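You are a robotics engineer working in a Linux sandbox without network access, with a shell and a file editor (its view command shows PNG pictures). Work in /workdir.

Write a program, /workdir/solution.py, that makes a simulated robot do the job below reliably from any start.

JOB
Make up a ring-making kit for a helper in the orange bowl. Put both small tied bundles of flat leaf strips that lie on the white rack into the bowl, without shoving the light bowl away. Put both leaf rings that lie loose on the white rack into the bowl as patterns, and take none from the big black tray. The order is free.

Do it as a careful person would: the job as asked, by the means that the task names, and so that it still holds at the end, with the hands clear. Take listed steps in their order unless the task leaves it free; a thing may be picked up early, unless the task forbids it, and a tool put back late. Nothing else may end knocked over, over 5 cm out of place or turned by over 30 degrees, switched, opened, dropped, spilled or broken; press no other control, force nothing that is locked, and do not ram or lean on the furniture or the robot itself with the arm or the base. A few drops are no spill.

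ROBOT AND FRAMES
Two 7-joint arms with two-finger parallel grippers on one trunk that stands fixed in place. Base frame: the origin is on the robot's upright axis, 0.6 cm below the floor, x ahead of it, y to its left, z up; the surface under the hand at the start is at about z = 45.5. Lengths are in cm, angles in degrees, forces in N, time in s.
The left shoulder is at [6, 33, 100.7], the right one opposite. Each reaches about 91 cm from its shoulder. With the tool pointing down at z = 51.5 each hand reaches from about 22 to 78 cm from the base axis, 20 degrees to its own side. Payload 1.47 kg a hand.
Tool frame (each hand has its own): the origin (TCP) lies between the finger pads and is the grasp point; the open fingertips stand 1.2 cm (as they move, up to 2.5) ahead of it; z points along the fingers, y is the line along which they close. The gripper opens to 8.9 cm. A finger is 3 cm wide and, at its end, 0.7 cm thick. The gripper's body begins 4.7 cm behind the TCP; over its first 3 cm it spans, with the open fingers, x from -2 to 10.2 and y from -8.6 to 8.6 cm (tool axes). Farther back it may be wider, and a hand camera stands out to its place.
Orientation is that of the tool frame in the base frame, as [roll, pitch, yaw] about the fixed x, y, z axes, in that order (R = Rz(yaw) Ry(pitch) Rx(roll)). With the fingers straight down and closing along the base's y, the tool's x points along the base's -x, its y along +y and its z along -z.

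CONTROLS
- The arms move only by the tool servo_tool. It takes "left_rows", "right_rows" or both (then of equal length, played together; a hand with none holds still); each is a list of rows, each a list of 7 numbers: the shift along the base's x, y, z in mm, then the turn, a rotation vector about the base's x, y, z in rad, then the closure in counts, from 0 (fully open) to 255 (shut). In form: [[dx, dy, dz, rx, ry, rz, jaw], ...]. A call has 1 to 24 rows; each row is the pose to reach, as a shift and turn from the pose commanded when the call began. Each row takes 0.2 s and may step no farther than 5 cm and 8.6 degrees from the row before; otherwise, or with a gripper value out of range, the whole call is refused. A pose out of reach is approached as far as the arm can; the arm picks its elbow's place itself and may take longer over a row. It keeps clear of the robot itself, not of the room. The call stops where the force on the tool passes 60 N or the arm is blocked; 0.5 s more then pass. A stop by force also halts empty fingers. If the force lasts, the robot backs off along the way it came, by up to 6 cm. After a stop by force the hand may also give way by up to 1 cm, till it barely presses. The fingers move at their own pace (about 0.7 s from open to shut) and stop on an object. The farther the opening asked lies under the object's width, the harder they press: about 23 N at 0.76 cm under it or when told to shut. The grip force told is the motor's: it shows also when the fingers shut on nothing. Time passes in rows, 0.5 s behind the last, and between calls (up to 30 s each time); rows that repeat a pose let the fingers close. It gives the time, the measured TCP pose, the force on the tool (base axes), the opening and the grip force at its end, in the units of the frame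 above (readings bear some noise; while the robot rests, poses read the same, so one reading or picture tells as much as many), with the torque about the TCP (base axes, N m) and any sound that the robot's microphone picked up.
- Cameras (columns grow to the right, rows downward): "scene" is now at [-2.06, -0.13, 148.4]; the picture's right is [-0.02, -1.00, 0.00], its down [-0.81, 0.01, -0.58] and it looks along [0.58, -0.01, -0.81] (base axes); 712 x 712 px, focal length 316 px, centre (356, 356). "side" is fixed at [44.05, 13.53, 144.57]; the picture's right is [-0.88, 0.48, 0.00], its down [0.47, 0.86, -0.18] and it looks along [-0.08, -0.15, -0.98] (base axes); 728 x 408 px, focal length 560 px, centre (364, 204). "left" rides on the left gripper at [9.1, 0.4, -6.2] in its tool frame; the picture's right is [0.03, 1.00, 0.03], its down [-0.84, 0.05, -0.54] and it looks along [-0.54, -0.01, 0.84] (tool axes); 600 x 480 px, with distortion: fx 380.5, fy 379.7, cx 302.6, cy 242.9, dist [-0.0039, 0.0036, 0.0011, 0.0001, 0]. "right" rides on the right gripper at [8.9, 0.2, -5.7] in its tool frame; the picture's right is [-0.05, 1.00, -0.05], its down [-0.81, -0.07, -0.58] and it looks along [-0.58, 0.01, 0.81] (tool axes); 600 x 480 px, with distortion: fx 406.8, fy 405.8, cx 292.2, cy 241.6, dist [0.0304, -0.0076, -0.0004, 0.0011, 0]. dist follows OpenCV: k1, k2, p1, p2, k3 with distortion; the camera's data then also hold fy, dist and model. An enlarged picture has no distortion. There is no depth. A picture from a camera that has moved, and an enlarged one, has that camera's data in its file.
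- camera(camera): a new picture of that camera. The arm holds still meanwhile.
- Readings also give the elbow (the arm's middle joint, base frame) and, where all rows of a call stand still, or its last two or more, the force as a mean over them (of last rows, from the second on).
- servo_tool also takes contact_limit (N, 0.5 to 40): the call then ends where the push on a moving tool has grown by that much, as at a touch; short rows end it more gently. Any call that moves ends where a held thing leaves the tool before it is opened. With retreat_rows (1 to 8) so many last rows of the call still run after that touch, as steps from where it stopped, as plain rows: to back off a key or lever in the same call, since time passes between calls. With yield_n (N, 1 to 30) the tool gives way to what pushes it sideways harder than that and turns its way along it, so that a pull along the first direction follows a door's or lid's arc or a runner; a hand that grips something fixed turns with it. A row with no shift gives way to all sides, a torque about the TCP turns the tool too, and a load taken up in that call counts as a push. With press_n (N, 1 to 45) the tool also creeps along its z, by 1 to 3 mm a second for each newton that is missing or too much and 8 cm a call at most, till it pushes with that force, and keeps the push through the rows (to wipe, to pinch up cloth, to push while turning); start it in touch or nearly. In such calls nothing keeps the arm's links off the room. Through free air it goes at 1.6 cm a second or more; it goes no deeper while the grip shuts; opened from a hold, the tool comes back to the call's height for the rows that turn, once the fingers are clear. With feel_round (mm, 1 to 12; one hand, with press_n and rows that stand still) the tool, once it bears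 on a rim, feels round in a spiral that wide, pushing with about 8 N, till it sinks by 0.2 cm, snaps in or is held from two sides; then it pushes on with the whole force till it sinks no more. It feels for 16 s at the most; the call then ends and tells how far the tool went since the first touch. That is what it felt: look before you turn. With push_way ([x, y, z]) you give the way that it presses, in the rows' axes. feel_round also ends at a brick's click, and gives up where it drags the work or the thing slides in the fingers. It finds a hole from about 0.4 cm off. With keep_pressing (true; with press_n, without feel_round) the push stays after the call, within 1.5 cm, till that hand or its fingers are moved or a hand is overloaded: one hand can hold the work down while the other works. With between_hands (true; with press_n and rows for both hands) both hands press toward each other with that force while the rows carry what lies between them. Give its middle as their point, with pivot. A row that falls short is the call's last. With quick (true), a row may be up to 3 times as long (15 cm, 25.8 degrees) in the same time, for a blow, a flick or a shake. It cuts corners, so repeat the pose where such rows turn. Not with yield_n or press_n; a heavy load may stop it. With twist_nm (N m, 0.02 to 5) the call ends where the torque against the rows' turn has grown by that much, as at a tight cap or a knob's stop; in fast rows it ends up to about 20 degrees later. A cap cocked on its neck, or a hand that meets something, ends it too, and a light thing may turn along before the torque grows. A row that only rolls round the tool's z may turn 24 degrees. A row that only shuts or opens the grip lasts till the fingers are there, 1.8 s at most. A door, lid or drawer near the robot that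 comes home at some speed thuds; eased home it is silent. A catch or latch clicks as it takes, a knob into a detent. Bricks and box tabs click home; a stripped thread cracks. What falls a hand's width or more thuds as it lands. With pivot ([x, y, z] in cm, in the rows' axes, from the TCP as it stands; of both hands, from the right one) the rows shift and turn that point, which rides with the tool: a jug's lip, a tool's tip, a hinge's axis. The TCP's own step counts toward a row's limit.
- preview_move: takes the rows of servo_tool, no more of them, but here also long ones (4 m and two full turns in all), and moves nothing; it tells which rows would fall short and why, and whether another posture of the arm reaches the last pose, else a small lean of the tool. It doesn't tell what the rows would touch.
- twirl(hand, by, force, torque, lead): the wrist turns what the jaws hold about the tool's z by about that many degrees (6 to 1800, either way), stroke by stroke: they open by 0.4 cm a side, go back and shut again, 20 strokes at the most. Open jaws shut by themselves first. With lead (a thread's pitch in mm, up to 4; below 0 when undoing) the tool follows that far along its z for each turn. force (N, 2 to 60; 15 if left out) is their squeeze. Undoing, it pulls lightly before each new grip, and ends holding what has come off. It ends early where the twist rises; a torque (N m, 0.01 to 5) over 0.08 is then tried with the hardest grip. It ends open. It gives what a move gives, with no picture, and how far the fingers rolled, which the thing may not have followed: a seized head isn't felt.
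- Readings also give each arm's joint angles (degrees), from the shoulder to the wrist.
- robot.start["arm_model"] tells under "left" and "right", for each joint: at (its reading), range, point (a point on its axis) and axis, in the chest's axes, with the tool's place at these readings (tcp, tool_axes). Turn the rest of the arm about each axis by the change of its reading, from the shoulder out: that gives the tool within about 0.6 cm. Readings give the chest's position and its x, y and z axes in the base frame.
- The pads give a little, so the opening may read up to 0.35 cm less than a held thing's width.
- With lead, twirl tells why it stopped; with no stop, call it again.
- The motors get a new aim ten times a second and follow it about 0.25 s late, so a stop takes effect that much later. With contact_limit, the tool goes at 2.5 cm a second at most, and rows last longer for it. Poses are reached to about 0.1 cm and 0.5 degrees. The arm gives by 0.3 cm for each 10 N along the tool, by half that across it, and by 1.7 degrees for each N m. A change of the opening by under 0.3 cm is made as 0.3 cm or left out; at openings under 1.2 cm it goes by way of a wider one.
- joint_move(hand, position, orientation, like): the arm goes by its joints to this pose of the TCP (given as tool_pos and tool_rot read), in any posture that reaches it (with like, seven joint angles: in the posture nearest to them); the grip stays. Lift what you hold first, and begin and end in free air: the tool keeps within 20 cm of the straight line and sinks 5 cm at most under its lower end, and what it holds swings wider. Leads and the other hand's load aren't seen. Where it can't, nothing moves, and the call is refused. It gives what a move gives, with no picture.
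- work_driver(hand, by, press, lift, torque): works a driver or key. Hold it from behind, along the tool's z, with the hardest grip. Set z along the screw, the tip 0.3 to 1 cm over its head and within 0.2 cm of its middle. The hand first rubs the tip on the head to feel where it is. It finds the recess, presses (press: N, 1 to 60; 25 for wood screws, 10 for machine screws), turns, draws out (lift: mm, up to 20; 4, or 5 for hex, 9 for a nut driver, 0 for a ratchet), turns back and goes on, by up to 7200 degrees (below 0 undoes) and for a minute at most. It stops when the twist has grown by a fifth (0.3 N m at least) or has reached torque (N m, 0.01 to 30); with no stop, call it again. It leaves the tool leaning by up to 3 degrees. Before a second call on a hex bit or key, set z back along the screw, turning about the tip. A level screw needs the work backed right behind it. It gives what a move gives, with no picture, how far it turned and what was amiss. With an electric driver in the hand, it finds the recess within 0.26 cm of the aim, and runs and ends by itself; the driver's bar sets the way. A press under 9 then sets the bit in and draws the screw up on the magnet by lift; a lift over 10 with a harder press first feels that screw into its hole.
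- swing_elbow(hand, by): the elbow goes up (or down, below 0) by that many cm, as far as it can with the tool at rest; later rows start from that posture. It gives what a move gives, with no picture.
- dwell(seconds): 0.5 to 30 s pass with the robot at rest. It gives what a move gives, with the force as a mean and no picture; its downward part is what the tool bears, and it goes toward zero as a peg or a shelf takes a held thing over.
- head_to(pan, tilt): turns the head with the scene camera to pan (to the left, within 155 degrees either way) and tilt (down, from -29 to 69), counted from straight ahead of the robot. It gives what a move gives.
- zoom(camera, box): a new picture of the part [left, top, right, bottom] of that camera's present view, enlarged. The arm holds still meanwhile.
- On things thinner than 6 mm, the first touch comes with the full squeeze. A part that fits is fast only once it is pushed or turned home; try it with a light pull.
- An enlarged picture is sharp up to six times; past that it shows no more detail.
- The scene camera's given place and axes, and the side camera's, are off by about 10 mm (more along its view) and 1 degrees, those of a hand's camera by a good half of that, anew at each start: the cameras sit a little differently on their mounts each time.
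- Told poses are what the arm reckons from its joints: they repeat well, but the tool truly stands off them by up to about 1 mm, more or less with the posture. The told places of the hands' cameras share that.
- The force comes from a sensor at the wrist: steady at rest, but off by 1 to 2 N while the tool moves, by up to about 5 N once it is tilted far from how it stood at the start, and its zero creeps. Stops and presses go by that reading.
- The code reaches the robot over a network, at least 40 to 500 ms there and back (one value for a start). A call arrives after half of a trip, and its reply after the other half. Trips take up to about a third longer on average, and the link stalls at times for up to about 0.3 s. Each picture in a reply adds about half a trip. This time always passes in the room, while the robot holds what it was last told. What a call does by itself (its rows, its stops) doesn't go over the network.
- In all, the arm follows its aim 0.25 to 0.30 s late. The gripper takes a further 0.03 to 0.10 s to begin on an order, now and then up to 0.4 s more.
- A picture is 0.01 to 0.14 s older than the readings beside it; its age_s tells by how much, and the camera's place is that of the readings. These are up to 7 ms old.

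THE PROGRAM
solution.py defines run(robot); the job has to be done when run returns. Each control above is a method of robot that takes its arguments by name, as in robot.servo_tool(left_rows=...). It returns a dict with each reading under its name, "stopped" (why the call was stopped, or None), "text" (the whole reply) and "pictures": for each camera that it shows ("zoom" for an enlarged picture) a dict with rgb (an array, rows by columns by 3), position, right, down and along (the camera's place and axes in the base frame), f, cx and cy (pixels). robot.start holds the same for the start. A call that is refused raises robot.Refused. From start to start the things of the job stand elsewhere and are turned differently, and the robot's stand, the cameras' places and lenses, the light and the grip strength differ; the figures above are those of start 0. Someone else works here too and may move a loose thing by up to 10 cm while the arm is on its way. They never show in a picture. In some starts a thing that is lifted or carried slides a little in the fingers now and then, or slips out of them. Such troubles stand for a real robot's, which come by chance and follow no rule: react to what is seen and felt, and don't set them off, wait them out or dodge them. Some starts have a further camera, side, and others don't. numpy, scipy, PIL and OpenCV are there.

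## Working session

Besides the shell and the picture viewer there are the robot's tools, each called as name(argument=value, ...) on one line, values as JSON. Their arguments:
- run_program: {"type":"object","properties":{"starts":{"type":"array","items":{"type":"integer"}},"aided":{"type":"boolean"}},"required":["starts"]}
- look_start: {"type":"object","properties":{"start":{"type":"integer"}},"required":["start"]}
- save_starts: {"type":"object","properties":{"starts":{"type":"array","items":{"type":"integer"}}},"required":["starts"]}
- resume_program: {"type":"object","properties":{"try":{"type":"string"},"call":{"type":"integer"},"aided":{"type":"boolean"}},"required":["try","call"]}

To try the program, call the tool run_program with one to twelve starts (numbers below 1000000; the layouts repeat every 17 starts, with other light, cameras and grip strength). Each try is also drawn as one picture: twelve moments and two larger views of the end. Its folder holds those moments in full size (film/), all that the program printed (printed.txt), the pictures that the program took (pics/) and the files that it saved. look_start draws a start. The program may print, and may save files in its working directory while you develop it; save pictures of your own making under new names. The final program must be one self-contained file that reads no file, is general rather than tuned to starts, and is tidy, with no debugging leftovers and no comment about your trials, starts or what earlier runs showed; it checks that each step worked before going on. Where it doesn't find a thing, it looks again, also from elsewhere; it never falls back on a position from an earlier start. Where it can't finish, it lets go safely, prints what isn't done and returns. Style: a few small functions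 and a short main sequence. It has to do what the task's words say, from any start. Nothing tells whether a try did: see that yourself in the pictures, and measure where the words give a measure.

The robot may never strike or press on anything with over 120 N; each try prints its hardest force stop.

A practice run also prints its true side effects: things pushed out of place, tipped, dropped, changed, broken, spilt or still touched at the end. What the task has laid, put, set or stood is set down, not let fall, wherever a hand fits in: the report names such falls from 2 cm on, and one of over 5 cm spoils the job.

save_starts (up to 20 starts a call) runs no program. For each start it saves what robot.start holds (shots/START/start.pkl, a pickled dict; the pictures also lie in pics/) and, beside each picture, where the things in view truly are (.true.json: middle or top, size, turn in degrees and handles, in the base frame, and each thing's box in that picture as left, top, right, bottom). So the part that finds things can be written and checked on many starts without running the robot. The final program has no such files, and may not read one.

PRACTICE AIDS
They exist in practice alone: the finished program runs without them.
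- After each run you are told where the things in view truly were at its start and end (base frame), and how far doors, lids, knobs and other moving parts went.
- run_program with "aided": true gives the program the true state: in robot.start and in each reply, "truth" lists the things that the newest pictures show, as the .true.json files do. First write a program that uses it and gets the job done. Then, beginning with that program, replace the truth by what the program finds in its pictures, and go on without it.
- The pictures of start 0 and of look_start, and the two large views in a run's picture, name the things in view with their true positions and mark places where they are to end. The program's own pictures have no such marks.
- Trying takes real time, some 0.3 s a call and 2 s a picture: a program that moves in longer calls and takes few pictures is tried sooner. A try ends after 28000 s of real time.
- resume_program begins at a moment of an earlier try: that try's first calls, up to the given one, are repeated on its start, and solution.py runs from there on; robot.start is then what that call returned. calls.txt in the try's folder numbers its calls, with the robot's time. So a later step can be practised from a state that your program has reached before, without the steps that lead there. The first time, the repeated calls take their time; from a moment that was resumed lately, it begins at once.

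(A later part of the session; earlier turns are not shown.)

run_program(starts=[17,18,19,20,26,28,29,31,32,33], aided=true)

```text
start 17: the program ran to its end; ended at 229 s after 145 calls; force stops 0; side effects: none; picture: runs/016_start17/film.png
truly, at the start (base frame, cm): fresh strip bundle middle [37.6, -5.1, 46.9], turned 9.0 degrees; orange bowl middle [38.2, 19.8, 48.8], turned -86.0 degrees; fresh strip bundle middle [36.8, 4.2, 46.9], turned -178.0 degrees; leaf ring middle [52.4, -2.6, 47.2], turned -81.0 degrees; leaf ring middle [68.7, -2.6, 47.4], turned -90.0 degrees; leaf ring middle [43.3, -22.6, 54.4], turned 5.0 degrees; leaf ring middle [41.7, -29.9, 55.3], turned -161.0 degrees; leaf ring middle [48.5, -17.2, 53.0], turned 173.0 degrees; leaf ring middle [43.3, -17.7, 52.0], turned 66.0 degrees; leaf ring middle [49.4, -29.3, 53.4], turned 169.0 degrees; leaf ring middle [40.5, -25.4, 51.9], turned -146.0 degrees; leaf ring middle [46.5, -20.0, 50.9], turned 22.0 degrees; leaf ring middle [45.4, -26.0, 51.0], turned 9.0 degrees; leaf ring middle [41.1, -21.4, 50.7], turned 31.0 degrees; leaf ring middle [52.2, -19.9, 51.2], turned 42.0 degrees; leaf ring middle [30.9, -23.5, 55.1], turned -140.0 degrees
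truly, at the end (base frame, cm): fresh strip bundle middle [40.1, 16.7, 51.7], turned 63.0 degrees; orange bowl middle [38.2, 19.8, 48.8], turned -86.0 degrees; fresh strip bundle middle [35.3, 20.1, 51.5], turned -122.0 degrees; leaf ring middle [35.4, 19.2, 48.4], turned -114.0 degrees; leaf ring middle [39.1, 17.3, 48.0], turned -163.0 degrees; leaf strip middle [61.7, 25.9, 54.7], turned -88.0 degrees; leaf strip middle [65.4, 23.5, 57.4], turned -120.0 degrees; leaf strip middle [68.7, 23.5, 57.8], turned -69.0 degrees; leaf strip middle [62.5, 35.1, 54.5], turned -81.0 degrees; leaf strip middle [65.3, 36.8, 57.1], turned -86.0 degrees; leaf strip middle [68.6, 32.6, 57.4], turned -67.0 degrees; big strip bundle middle [63.6, 27.6, 50.2], turned -86.0 degrees; cabbage seedling middle [48.7, 35.3, 52.5], turned -90.0 degrees; leaf strip middle [70.9, 22.3, 57.0], turned -169.0 degrees; cabbage seedling middle [48.2, 37.7, 54.9], turned -90.0 degrees; leaf strip middle [72.1, 25.4, 57.6], turned -103.0 degrees
Looking again: the bundle had to be drawn into the open
Both rings and both bundles are in the bowl.

start 18: the program ran to its end; ended at 225 s after 155 calls; force stops 0; side effects: none; picture: runs/016_start18/film.png
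truly, at the start (base frame, cm): fresh strip bundle middle [34.7, -7.4, 45.5], turned -10.0 degrees; orange bowl middle [34.5, 14.7, 47.3], turned -70.0 degrees; fresh strip bundle middle [40.8, 0.2, 45.5], turned 7.0 degrees; leaf ring middle [50.4, -7.3, 46.1], turned -87.0 degrees; leaf ring middle [64.6, -7.3, 46.1], turned -89.0 degrees; leaf ring middle [44.5, -22.3, 51.7], turned 174.0 degrees; leaf ring middle [39.3, -27.8, 53.1], turned 6.0 degrees; leaf strip middle [64.2, 20.1, 56.0], turned -68.0 degrees; leaf strip middle [70.7, 23.3, 57.1], turned -118.0 degrees; leaf strip middle [60.9, 20.0, 55.7], turned -119.0 degrees; leaf strip middle [67.5, 21.9, 55.8], turned -101.0 degrees; leaf ring middle [48.3, -25.0, 49.9], turned 43.0 degrees; leaf strip middle [68.7, 18.2, 56.0], turned -127.0 degrees; leaf strip middle [69.9, 28.4, 57.3], turned -119.0 degrees; leaf strip middle [64.1, 26.9, 55.8], turned -83.0 degrees; leaf ring middle [39.3, -22.8, 50.7], turned 66.0 degrees
truly, at the end (base frame, cm): fresh strip bundle middle [33.4, 16.9, 50.2], turned 5.0 degrees; orange bowl middle [34.7, 14.6, 47.3], turned -71.0 degrees; fresh strip bundle middle [34.1, 11.8, 50.0], turned 17.0 degrees; leaf ring middle [32.5, 13.5, 46.7], turned -105.0 degrees; leaf ring middle [34.0, 17.4, 46.7], turned 32.0 degrees; leaf strip middle [60.9, 20.0, 55.7], turned -119.0 degrees; leaf strip middle [57.5, 22.2, 53.0], turned -87.0 degrees; leaf strip middle [64.2, 20.1, 56.0], turned -68.0 degrees; leaf strip middle [66.5, 18.9, 55.2], turned -168.0 degrees; leaf strip middle [69.5, 15.3, 56.3], turned -138.0 degrees; leaf strip middle [68.7, 18.2, 56.0], turned -127.0 degrees; leaf strip middle [64.1, 26.9, 55.8], turned -83.0 degrees; leaf strip middle [67.5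, 21.9, 55.8], turned -101.0 degrees; leaf strip middle [53.0, 5.4, 44.5], turned 3.0 degrees; big strip bundle middle [59.2, 23.8, 48.7], turned -85.0 degrees; leaf strip middle [58.1, 30.9, 53.0], turned -80.0 degrees
Looking again: the bundle has shifted in the fingers
Both rings and both bundles are in the bowl.

start 19: the program ran to its end; ended at 423 s after 304 calls; force stops 0; side effects: stray ring broken; stray ring broken; picture: runs/016_start19/film.png
truly, at the start (base frame, cm): fresh strip bundle middle [37.8, -11.3, 44.9], turned 6.0 degrees; orange bowl middle [38.8, 11.8, 46.7], turned -100.0 degrees; fresh strip bundle middle [50.6, -2.5, 44.9], turned 1.0 degrees; leaf ring middle [54.0, -10.8, 45.2], turned -73.0 degrees; leaf ring middle [68.3, -8.7, 45.3], turned -89.0 degrees; leaf strip middle [64.5, 16.7, 55.2], turned -119.0 degrees; leaf strip middle [60.9, 18.9, 52.5], turned -87.0 degrees; leaf strip middle [67.6, 24.1, 55.4], turned -83.0 degrees; leaf strip middle [67.8, 16.7, 55.5], turned -68.0 degrees; leaf strip middle [64.1, 29.7, 54.9], turned -85.0 degrees; leaf strip middle [67.4, 25.6, 55.2], turned -66.0 degrees; leaf strip middle [67.7, 27.4, 55.7], turned -110.0 degrees; leaf strip middle [61.5, 28.0, 52.6], turned -80.0 degrees; leaf strip middle [71.0, 18.6, 55.4], turned -101.0 degrees; leaf strip middle [69.9, 15.5, 54.8], turned -168.0 degrees; leaf strip middle [69.3, 28.3, 55.1], turned -26.0 degrees
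truly, at the end (base frame, cm): fresh strip bundle middle [38.4, 14.7, 50.0], turned 160.0 degrees; orange bowl middle [39.2, 11.5, 46.7], turned -103.0 degrees; fresh strip bundle middle [36.8, 9.4, 49.4], turned -19.0 degrees; leaf ring middle [36.4, 10.3, 45.9], turned 9.0 degrees; leaf ring middle [40.9, 14.5, 46.1], turned 65.0 degrees; leaf strip middle [64.5, 16.7, 55.2], turned -119.0 degrees; leaf strip middle [60.9, 18.9, 52.5], turned -87.0 degrees; leaf strip middle [67.8, 16.7, 55.5], turned -68.0 degrees; leaf strip middle [69.9, 15.5, 54.8], turned -168.0 degrees; leaf strip middle [73.0, 11.9, 55.9], turned -138.0 degrees; leaf strip middle [72.1, 14.8, 55.6], turned -128.0 degrees; leaf strip middle [71.5, 16.2, 55.0], turned -73.0 degrees; leaf strip middle [71.0, 18.6, 55.4], turned -101.0 degrees; leaf strip middle [67.6, 24.1, 55.4], turned -83.0 degrees; leaf strip middle [57.0, 3.6, 43.7], turned 3.0 degrees; big strip bundle middle [62.7, 20.6, 48.1], turned -85.0 degrees
Looking again: the ring has left the fingers
Looking again: the fingers got no proper hold of the ring
Looking again: the ring had to be drawn into the open
Looking again: the ring had to be drawn into the open
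solution.py:959: UserWarning: Gimbal lock detected. Setting third angle to zero since it is not possible to uniquely determine all angles.
  expected = load.carried_to(arm.pose)
Looking again: the bundle or the bowl is no longer where it was
Looking again: the bundle has shifted in the fingers
Both rings and both bundles are in the bowl.

start 20: the program ran to its end; ended at 185 s after 118 calls; force stops 0; side effects: none; picture: runs/016_start20/film.png
truly, at the start (base frame, cm): fresh strip bundle middle [37.9, -1.5, 44.7], turned 174.0 degrees; orange bowl middle [35.8, 21.9, 46.5], turned -72.0 degrees; fresh strip bundle middle [35.1, 6.5, 44.7], turned 3.0 degrees; leaf ring middle [53.1, 2.6, 45.1], turned -82.0 degrees; leaf ring middle [65.1, 1.0, 45.1], turned -87.0 degrees; leaf strip middle [60.8, 26.4, 55.0], turned -118.0 degrees; leaf strip middle [64.1, 26.5, 55.3], turned -67.0 degrees; leaf strip middle [63.8, 33.9, 55.2], turned -81.0 degrees; leaf strip middle [57.2, 28.6, 52.3], turned -86.0 degrees; leaf strip middle [63.6, 35.4, 55.0], turned -65.0 degrees; leaf strip middle [63.8, 37.2, 55.5], turned -109.0 degrees; leaf strip middle [60.2, 39.5, 54.7], turned -84.0 degrees; leaf strip middle [67.3, 28.5, 55.2], turned -100.0 degrees; leaf strip middle [66.3, 25.4, 54.6], turned -166.0 degrees; leaf strip middle [57.6, 37.7, 52.3], turned -79.0 degrees; leaf strip middle [67.9, 26.2, 54.8], turned -72.0 degrees
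truly, at the end (base frame, cm): fresh strip bundle middle [36.6, 18.7, 49.5], turned -142.0 degrees; orange bowl middle [35.9, 22.0, 46.5], turned -71.0 degrees; fresh strip bundle middle [33.2, 23.4, 49.0], turned 24.0 degrees; leaf ring middle [33.3, 20.4, 45.7], turned -114.0 degrees; leaf ring middle [37.2, 19.9, 45.7], turned -150.0 degrees; leaf strip middle [57.2, 28.6, 52.3], turned -86.0 degrees; leaf strip middle [60.8, 26.4, 55.0], turned -118.0 degrees; leaf strip middle [64.1, 26.5, 55.3], turned -67.0 degrees; leaf strip middle [57.6, 37.7, 52.3], turned -79.0 degrees; leaf strip middle [60.2, 39.5, 54.7], turned -84.0 degrees; leaf strip middle [66.3, 25.4, 54.6], turned -166.0 degrees; big strip bundle middle [58.9, 30.3, 47.9], turned -84.0 degrees; leaf strip middle [67.3, 28.5, 55.2], turned -100.0 degrees; cabbage seedling middle [44.1, 37.3, 50.1], turned -87.0 degrees; leaf strip middle [68.5, 24.7, 55.4], turned -127.0 degrees; cabbage seedling middle [43.5, 39.6, 52.5], turned -87.0 degrees
Both rings and both bundles are in the bowl.

start 26: the program ran to its end; ended at 449 s after 296 calls; force stops 0; side effects: none; picture: runs/016_start26/film.png
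truly, at the start (base frame, cm): fresh strip bundle middle [42.0, -6.5, 45.0], turned 7.0 degrees; orange bowl middle [38.0, 16.3, 46.8], turned -77.0 degrees; fresh strip bundle middle [36.4, 3.1, 45.0], turned 175.0 degrees; leaf ring middle [55.7, -4.2, 45.4], turned -81.0 degrees; leaf ring middle [67.7, -4.9, 45.4], turned -89.0 degrees; leaf strip middle [64.0, 20.3, 55.2], turned -119.0 degrees; leaf strip middle [67.2, 20.2, 55.5], turned -68.0 degrees; leaf strip middle [67.1, 27.6, 55.4], turned -83.0 degrees; leaf strip middle [66.9, 29.1, 55.2], turned -66.0 degrees; leaf strip middle [70.5, 22.2, 55.4], turned -102.0 degrees; leaf strip middle [67.2, 30.9, 55.7], turned -110.0 degrees; leaf strip middle [69.3, 19.1, 54.8], turned -168.0 degrees; leaf strip middle [73.4, 23.4, 56.7], turned -118.0 degrees; leaf strip middle [72.6, 28.2, 56.8], turned -119.0 degrees; leaf strip middle [71.5, 18.4, 55.6], turned -128.0 degrees; leaf strip middle [70.9, 19.8, 55.0], turned -73.0 degrees
truly, at the end (base frame, cm): fresh strip bundle middle [42.1, -6.2, 45.0], turned 9.0 degrees; orange bowl middle [38.0, 16.3, 46.8], turned -77.0 degrees; fresh strip bundle middle [35.3, 14.8, 49.5], turned 146.0 degrees; leaf ring middle [35.6, 15.5, 46.0], turned -89.0 degrees; leaf ring middle [37.4, 19.1, 46.2], turned -51.0 degrees; leaf ring middle [48.3, -19.3, 50.8], turned 174.0 degrees; leaf ring middle [44.7, -16.6, 47.9], turned -117.0 degrees; leaf ring middle [43.3, -19.9, 49.9], turned 66.0 degrees; leaf ring middle [49.3, -17.2, 47.6], turned -135.0 degrees; leaf ring middle [38.7, -17.3, 47.8], turned 116.0 degrees; leaf ring middle [55.6, -16.6, 48.5], turned 90.0 degrees; leaf strip middle [55.4, 5.8, 44.1], turned 12.0 degrees; leaf ring middle [43.4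, -24.7, 52.2], turned 6.0 degrees; leaf ring middle [35.0, -17.4, 47.3], turned 57.0 degrees; leaf ring middle [46.4, -22.1, 48.8], turned 23.0 degrees; leaf strip middle [57.4, 7.7, 44.4], turned 9.0 degrees
Looking again: stopped in row 2 (right hand): the arm was blocked (arm near the robot's body); the commanded pose is now the measured one
Looking again: the bundle has shifted in the fingers
Looking again: the bundle has shifted in the fingers
Looking again: the bundle has shifted in the fingers
Looking again: the bundle has shifted in the fingers
Stopping: the bundle has shifted in the fingers
Not in the bowl: bundle.

start 28: the program ran to its end; ended at 180 s after 113 calls; force stops 0; side effects: none; picture: runs/016_start28/film.png
truly, at the start (base frame, cm): fresh strip bundle middle [35.5, -7.1, 44.2], turned -6.0 degrees; orange bowl middle [37.8, 17.6, 45.9], turned -90.0 degrees; fresh strip bundle middle [43.7, 1.4, 44.2], turned -15.0 degrees; leaf ring middle [51.8, -8.1, 44.6], turned -82.0 degrees; leaf ring middle [64.8, -7.6, 44.7], turned -95.0 degrees; leaf ring middle [44.0, -20.0, 50.1], turned 168.0 degrees; leaf ring middle [38.4, -24.8, 51.5], turned 0.0 degrees; leaf ring middle [38.9, -20.0, 49.2], turned 60.0 degrees; leaf ring middle [41.7, -22.6, 48.1], turned 17.0 degrees; leaf strip middle [63.7, 17.9, 53.8], turned -125.0 degrees; leaf ring middle [47.3, -23.0, 48.5], turned 37.0 degrees; leaf strip middle [67.2, 17.9, 54.2], turned -74.0 degrees; leaf ring middle [36.2, -31.7, 52.4], turned -166.0 degrees; leaf ring middle [40.7, -16.9, 47.2], turned -123.0 degrees; leaf ring middle [45.2, -18.0, 47.0], turned -141.0 degrees; leaf strip middle [67.8, 24.3, 54.0], turned -89.0 degrees
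truly, at the end (base frame, cm): fresh strip bundle middle [36.7, 20.3, 48.7], turned -2.0 degrees; orange bowl middle [37.8, 17.5, 45.9], turned -89.0 degrees; fresh strip bundle middle [36.0, 15.6, 48.4], turned -10.0 degrees; leaf ring middle [34.9, 16.5, 45.7], turned -123.0 degrees; leaf ring middle [37.2, 19.8, 45.3], turned -60.0 degrees; leaf strip middle [63.7, 17.9, 53.8], turned -125.0 degrees; leaf strip middle [60.6, 20.6, 51.2], turned -93.0 degrees; leaf strip middle [67.2, 17.9, 54.2], turned -74.0 degrees; leaf strip middle [69.2, 16.5, 53.4], turned -174.0 degrees; leaf strip middle [67.8, 24.3, 54.0], turned -89.0 degrees; leaf strip middle [71.3, 15.6, 54.2], turned -134.0 degrees; leaf strip middle [62.1, 28.8, 51.1], turned -86.0 degrees; leaf strip middle [70.5, 19.2, 53.9], turned -108.0 degrees; leaf strip middle [70.8, 17.1, 53.6], turned -79.0 degrees; leaf strip middle [55.9, 6.0, 43.7], turned 3.0 degrees; big strip bundle middle [62.4, 21.9, 47.2], turned -91.0 degrees
Both rings and both bundles are in the bowl.

start 29: the program ran to its end; ended at 206 s after 143 calls; force stops 0; side effects: none; picture: runs/016_start29/film.png
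truly, at the start (base frame, cm): fresh strip bundle middle [38.5, -10.1, 45.7], turned 6.0 degrees; orange bowl middle [37.9, 13.0, 47.5], turned -91.0 degrees; fresh strip bundle middle [38.7, -0.2, 45.7], turned -12.0 degrees; leaf ring middle [52.6, -12.7, 46.1], turned -100.0 degrees; leaf ring middle [67.9, -11.0, 46.2], turned -90.0 degrees; leaf strip middle [64.9, 14.8, 55.7], turned -121.0 degrees; leaf strip middle [68.3, 14.9, 56.0], turned -70.0 degrees; leaf strip middle [68.5, 21.8, 55.9], turned -85.0 degrees; leaf strip middle [71.6, 16.6, 55.8], turned -104.0 degrees; leaf strip middle [70.4, 13.7, 55.3], turned -170.0 degrees; leaf strip middle [72.6, 12.9, 56.1], turned -130.0 degrees; leaf strip middle [68.3, 23.3, 55.7], turned -68.0 degrees; leaf strip middle [74.7, 17.9, 57.1], turned -120.0 degrees; leaf strip middle [72.1, 14.4, 55.5], turned -75.0 degrees; leaf strip middle [68.7, 25.0, 56.2], turned -112.0 degrees; leaf strip middle [61.5, 17.2, 53.0], turned -89.0 degrees
truly, at the end (base frame, cm): fresh strip bundle middle [37.3, 15.9, 50.3], turned 165.0 degrees; orange bowl middle [37.9, 13.1, 47.5], turned -91.0 degrees; fresh strip bundle middle [36.0, 10.4, 50.1], turned 1.0 degrees; leaf ring middle [35.2, 12.2, 46.8], turned -129.0 degrees; leaf ring middle [37.1, 15.8, 46.8], turned 29.0 degrees; leaf strip middle [64.9, 14.8, 55.7], turned -121.0 degrees; leaf strip middle [61.5, 17.2, 53.0], turned -89.0 degrees; leaf strip middle [68.3, 14.9, 56.0], turned -70.0 degrees; leaf strip middle [70.4, 13.7, 55.3], turned -170.0 degrees; leaf strip middle [68.5, 21.8, 55.9], turned -85.0 degrees; leaf strip middle [62.3, 25.9, 52.9], turned -82.0 degrees; big strip bundle middle [63.2, 18.8, 48.8], turned -87.0 degrees; leaf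 strip middle [72.6, 12.9, 56.1], turned -130.0 degrees; leaf strip middle [71.6, 16.6, 55.8], turned -104.0 degrees; leaf strip middle [68.3, 23.3, 55.7], turned -68.0 degrees; leaf strip middle [72.1, 14.4, 55.5], turned -75.0 degrees
Looking again: stopped in row 2 (right hand): the force on the tool changed by as much as was asked; the commanded pose now lies on the row's line, as far along as the tool got
Both rings and both bundles are in the bowl.

start 31: the program ran to its end; ended at 217 s after 113 calls; force stops 0; side effects: none; picture: runs/016_start31/film.png
truly, at the start (base frame, cm): fresh strip bundle middle [36.3, -7.4, 46.5], turned -11.0 degrees; orange bowl middle [35.6, 14.5, 48.3], turned -78.0 degrees; fresh strip bundle middle [36.0, 0.0, 46.5], turned 0.0 degrees; leaf ring middle [51.5, -5.4, 46.9], turned -105.0 degrees; leaf ring middle [66.8, -5.8, 47.1], turned -88.0 degrees; leaf strip middle [62.4, 20.4, 56.6], turned -118.0 degrees; leaf strip middle [58.8, 22.7, 53.9], turned -86.0 degrees; leaf strip middle [65.9, 20.8, 57.0], turned -66.0 degrees; leaf strip middle [59.2, 31.5, 53.8], turned -79.0 degrees; leaf strip middle [62.0, 33.4, 56.3], turned -84.0 degrees; leaf strip middle [65.7, 27.7, 56.8], turned -82.0 degrees; leaf strip middle [65.5, 29.2, 56.6], turned -65.0 degrees; leaf ring middle [47.1, -21.2, 52.7], turned 175.0 degrees; leaf strip middle [65.7, 31.0, 57.1], turned -109.0 degrees; leaf ring middle [42.0, -26.9, 54.1], turned 7.0 degrees; leaf strip middle [68.2, 19.7, 56.2], turned -166.0 degrees
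truly, at the end (base frame, cm): fresh strip bundle middle [34.5, 16.9, 51.3], turned 1.0 degrees; orange bowl middle [35.7, 14.4, 48.3], turned -78.0 degrees; fresh strip bundle middle [34.9, 11.6, 51.0], turned 13.0 degrees; leaf ring middle [35.6, 16.7, 48.0], turned -74.0 degrees; leaf ring middle [33.4, 13.0, 47.7], turned 13.0 degrees; leaf strip middle [62.3, 20.4, 56.6], turned -117.0 degrees; leaf strip middle [58.8, 22.7, 53.9], turned -86.0 degrees; leaf strip middle [65.9, 20.8, 57.0], turned -66.0 degrees; leaf strip middle [68.2, 19.7, 56.2], turned -166.0 degrees; leaf strip middle [55.9, 7.1, 46.0], turned 10.0 degrees; leaf strip middle [53.9, 5.2, 45.7], turned 13.0 degrees; leaf strip middle [55.0, 6.7, 45.4], turned 4.0 degrees; leaf strip middle [70.5, 19.0, 57.0], turned -127.0 degrees; leaf strip middle [65.7, 27.6, 56.8], turned -82.0 degrees; leaf strip middle [69.8, 20.4, 56.4], turned -72.0 degrees; leaf strip middle [69.2, 22.7, 56.8], turned -100.0 degrees
Both rings and both bundles are in the bowl.

start 32: the program ran to its end; ended at 439 s after 242 calls; force stops 0; side effects: none; picture: runs/016_start32/film.png
truly, at the start (base frame, cm): fresh strip bundle middle [36.8, -14.4, 46.1], turned -16.0 degrees; orange bowl middle [40.3, 7.0, 47.9], turned -80.0 degrees; fresh strip bundle middle [37.0, -6.4, 46.1], turned 1.0 degrees; leaf ring middle [53.0, -15.5, 46.6], turned -93.0 degrees; leaf ring middle [67.2, -18.2, 46.6], turned -96.0 degrees; leaf strip middle [66.8, 8.0, 56.4], turned -127.0 degrees; leaf strip middle [70.2, 7.7, 56.8], turned -75.0 degrees; leaf strip middle [71.1, 14.9, 56.6], turned -90.0 degrees; leaf strip middle [71.1, 16.4, 56.4], turned -74.0 degrees; leaf strip middle [71.6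, 18.2, 56.9], turned -117.0 degrees; leaf strip middle [63.6, 10.8, 53.7], turned -95.0 degrees; leaf strip middle [73.8, 9.1, 56.6], turned -109.0 degrees; leaf strip middle [72.3, 6.2, 56.0], turned -175.0 degrees; leaf strip middle [68.3, 21.0, 56.1], turned -92.0 degrees; leaf strip middle [77.0, 10.0, 57.9], turned -125.0 degrees; leaf strip middle [74.0, 6.7, 56.2], turned -81.0 degrees
truly, at the end (base frame, cm): fresh strip bundle middle [36.8, -14.4, 46.1], turned -16.0 degrees; orange bowl middle [40.3, 7.0, 47.9], turned -80.0 degrees; fresh strip bundle middle [36.9, -6.9, 46.1], turned 4.0 degrees; leaf ring middle [42.0, 9.1, 47.2], turned -74.0 degrees; leaf ring middle [38.0, 5.8, 47.2], turned 33.0 degrees; leaf ring middle [32.3, -26.7, 48.6], turned 49.0 degrees; leaf ring middle [36.0, -27.1, 49.1], turned 109.0 degrees; leaf ring middle [22.0, -26.7, 50.4], turned 173.0 degrees; leaf ring middle [27.1, -27.7, 49.1], turned 178.0 degrees; leaf ring middle [42.3, -27.1, 49.2], turned -125.0 degrees; leaf ring middle [40.5, -30.3, 51.2], turned 59.0 degrees; leaf ring middle [33.3, -31.5, 50.6], turned -157.0 degrees; leaf ring middle [23.8, -27.7, 47.0], turned -6.0 degrees; leaf ring middle [27.5, -34.7, 54.3], turned -146.0 degrees; leaf ring middle [27.4, -32.1, 50.3], turned -25.0 degrees; leaf ring middle [21.6, -30.7, 50.8], turned 148.0 degrees
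Looking again: the bundle has shifted in the fingers
Looking again: the bundle has shifted in the fingers
Looking again: the bundle has shifted in the fingers
Looking again: the bundle has shifted in the fingers
Stopping: the bundle has shifted in the fingers
Not in the bowl: bundle, bundle.

start 33: the program ran to its end; ended at 214 s after 114 calls; force stops 0; side effects: none; picture: runs/016_start33/film.png
truly, at the start (base frame, cm): fresh strip bundle middle [34.7, -10.9, 45.8], turned -5.0 degrees; orange bowl middle [35.3, 12.7, 47.6], turned -101.0 degrees; fresh strip bundle middle [47.3, -5.5, 45.8], turned 4.0 degrees; leaf ring middle [51.2, -13.5, 46.2], turned -110.0 degrees; leaf ring middle [65.0, -10.6, 46.3], turned -91.0 degrees; leaf ring middle [53.4, -36.7, 52.7], turned -7.0 degrees; leaf strip middle [58.6, 17.8, 53.1], turned -89.0 degrees; leaf strip middle [59.2, 13.6, 53.2], turned -99.0 degrees; leaf ring middle [45.5, -36.5, 52.3], turned 168.0 degrees; leaf ring middle [59.6, -42.4, 53.4], turned -12.0 degrees; leaf strip middle [65.5, 15.5, 56.1], turned -70.0 degrees; leaf ring middle [48.5, -41.6, 51.9], turned 180.0 degrees; leaf strip middle [65.6, 22.3, 55.9], turned -85.0 degrees; leaf ring middle [49.4, -38.0, 50.7], turned 172.0 degrees; leaf ring middle [37.8, -37.0, 54.2], turned -162.0 degrees; leaf strip middle [62.3, 28.1, 55.4], turned -87.0 degrees
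truly, at the end (base frame, cm): fresh strip bundle middle [32.8, 14.2, 50.7], turned 26.0 degrees; orange bowl middle [35.4, 12.7, 47.6], turned -100.0 degrees; fresh strip bundle middle [35.0, 9.8, 49.9], turned 34.0 degrees; leaf ring middle [32.5, 12.1, 47.1], turned -141.0 degrees; leaf ring middle [35.0, 15.2, 47.2], turned -49.0 degrees; leaf strip middle [59.2, 13.6, 53.2], turned -99.0 degrees; leaf strip middle [58.6, 17.8, 53.1], turned -89.0 degrees; leaf strip middle [65.5, 15.5, 56.1], turned -70.0 degrees; leaf strip middle [67.6, 14.3, 55.3], turned -170.0 degrees; leaf strip middle [65.6, 22.3, 55.9], turned -85.0 degrees; leaf strip middle [69.8, 13.5, 56.1], turned -130.0 degrees; leaf strip middle [59.5, 26.4, 53.0], turned -82.0 degrees; leaf strip middle [68.8, 17.2, 55.9], turned -104.0 degrees; leaf strip middle [69.3, 15.0, 55.6], turned -75.0 degrees; big strip bundle middle [60.4, 19.4, 48.9], turned -87.0 degrees; leaf strip middle [55.0, 2.7, 45.3], turned 7.0 degrees
Both rings and both bundles are in the bowl.
```

```bash
cd /workdir; for s in 18 19 26 29 32; do echo "=== $s"; cat runs/016_start$s/printed.txt | cut -c1-220; grep -n -i "hold" runs/016_start$s/log.txt | cut -c1-220; done
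```

```text
=== 18
Looking again: the bundle has shifted in the fingers
Both rings and both bundles are in the bowl.
94:   hold 0.7 [-0.8 -0.1 -0.3] [-0.  0.  8.]
102:   hold 0.17 [-0.6 -0.2  0.1] [-1.  0.  7.]
142:   hold 0.72 [ 0.4 -0.1 -0.7] [-2.  0. 10.]
150:   hold 0.91 [-0.2  0.1 -0.6] [ 2.  0. -2.]
173:   hold 0.89 [ 0.7 -0.3 -0.2] [ 0.  0. -3.]
181:   hold 0.91 [ 0.7 -0.2 -0.6] [-1.  0. -1.]
=== 19
Looking again: the ring has left the fingers
Looking again: the fingers got no proper hold of the ring
Looking again: the ring had to be drawn into the open
Looking again: the ring had to be drawn into the open
solution.py:959: UserWarning: Gimbal lock detected. Setting third angle to zero since it is not possible to uniquely determine all angles.
  expected = load.carried_to(arm.pose)
Looking again: the bundle or the bowl is no longer where it was
Looking again: the bundle has shifted in the fingers
Both rings and both bundles are in the bowl.
66:Looking again: the fingers got no proper hold of the ring
243:   hold 0.2 [-0.7  0.  -0.9] [0. 0. 5.]
282:   hold 0.83 [ 1.1  0.1 -0.5] [-1.  0.  4.]
290:   hold 0.74 [-0.3 -0.  -0.5] [-1.  0.  3.]
313:   hold 0.91 [-0.1 -0.3 -1. ] [ 0.  0. -3.]
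322:   hold 0.9 [-0.2  0.  -1. ] [-3.  0. -3.]
=== 26
Looking again: stopped in row 2 (right hand): the arm was blocked (arm near the robot's body); the commanded pose is now the measured one
Looking again: the bundle has shifted in the fingers
Looking again: the bundle has shifted in the fingers
Looking again: the bundle has shifted in the fingers
Looking again: the bundle has shifted in the fingers
Stopping: the bundle has shifted in the fingers
Not in the bowl: bundle.
127:   hold 0.91 [-0.   0.1 -1.4] [ 1.  0. -0.]
135:   hold 0.95 [-0.1 -0.  -1.6] [1. 0. 2.]
158:   hold 0.13 [-0.3  0.  -0.7] [ 1.  0. -1.]
197:   hold 0.13 [-0.2 -0.4 -0.4] [ 3.  0. -4.]
237:   hold 0.16 [-0.2 -0.1 -0.7] [ 1.  0. -1.]
276:   hold 0.17 [-0.2 -0.3 -0.8] [ 2.  0. -0.]
317:   hold 0.13 [-0.3 -0.3 -1.1] [2. 0. 2.]
=== 29
Looking again: stopped in row 2 (right hand): the force on the tool changed by as much as was asked; the commanded pose now lies on the row's line, as far along as the tool got
Both rings and both bundles are in the bowl.
124:   hold 0.62 [-0.3 -0.1 -0. ] [-1.  0.  4.]
132:   hold 0.83 [-0.6  0.3  0.6] [-2.  0.  5.]
155:   hold 0.89 [ 0.  -0.1 -0.9] [ 0.  0. -0.]
164:   hold 0.89 [-0.2  0.1 -0.7] [ 0.  0. -1.]
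=== 32
Looking again: the bundle has shifted in the fingers
Looking again: the bundle has shifted in the fingers
Looking again: the bundle has shifted in the fingers
Looking again: the bundle has shifted in the fingers
Stopping: the bundle has shifted in the fingers
Not in the bowl: bundle, bundle.
94:   hold 0.36 [ 0.8 -0.3 -0.7] [-4.  0.  1.]
133:   hold 0.13 [ 0.9 -0.1 -0.7] [-2.  0.  1.]
172:   hold 0.18 [ 0.8 -0.2 -0.6] [-4.  0.  4.]
212:   hold 0.19 [ 0.7 -0.2 -0.8] [-4.  0.  3.]
251:   hold 0.16 [ 0.9  0.  -1.2] [-2.  0.  2.]
```

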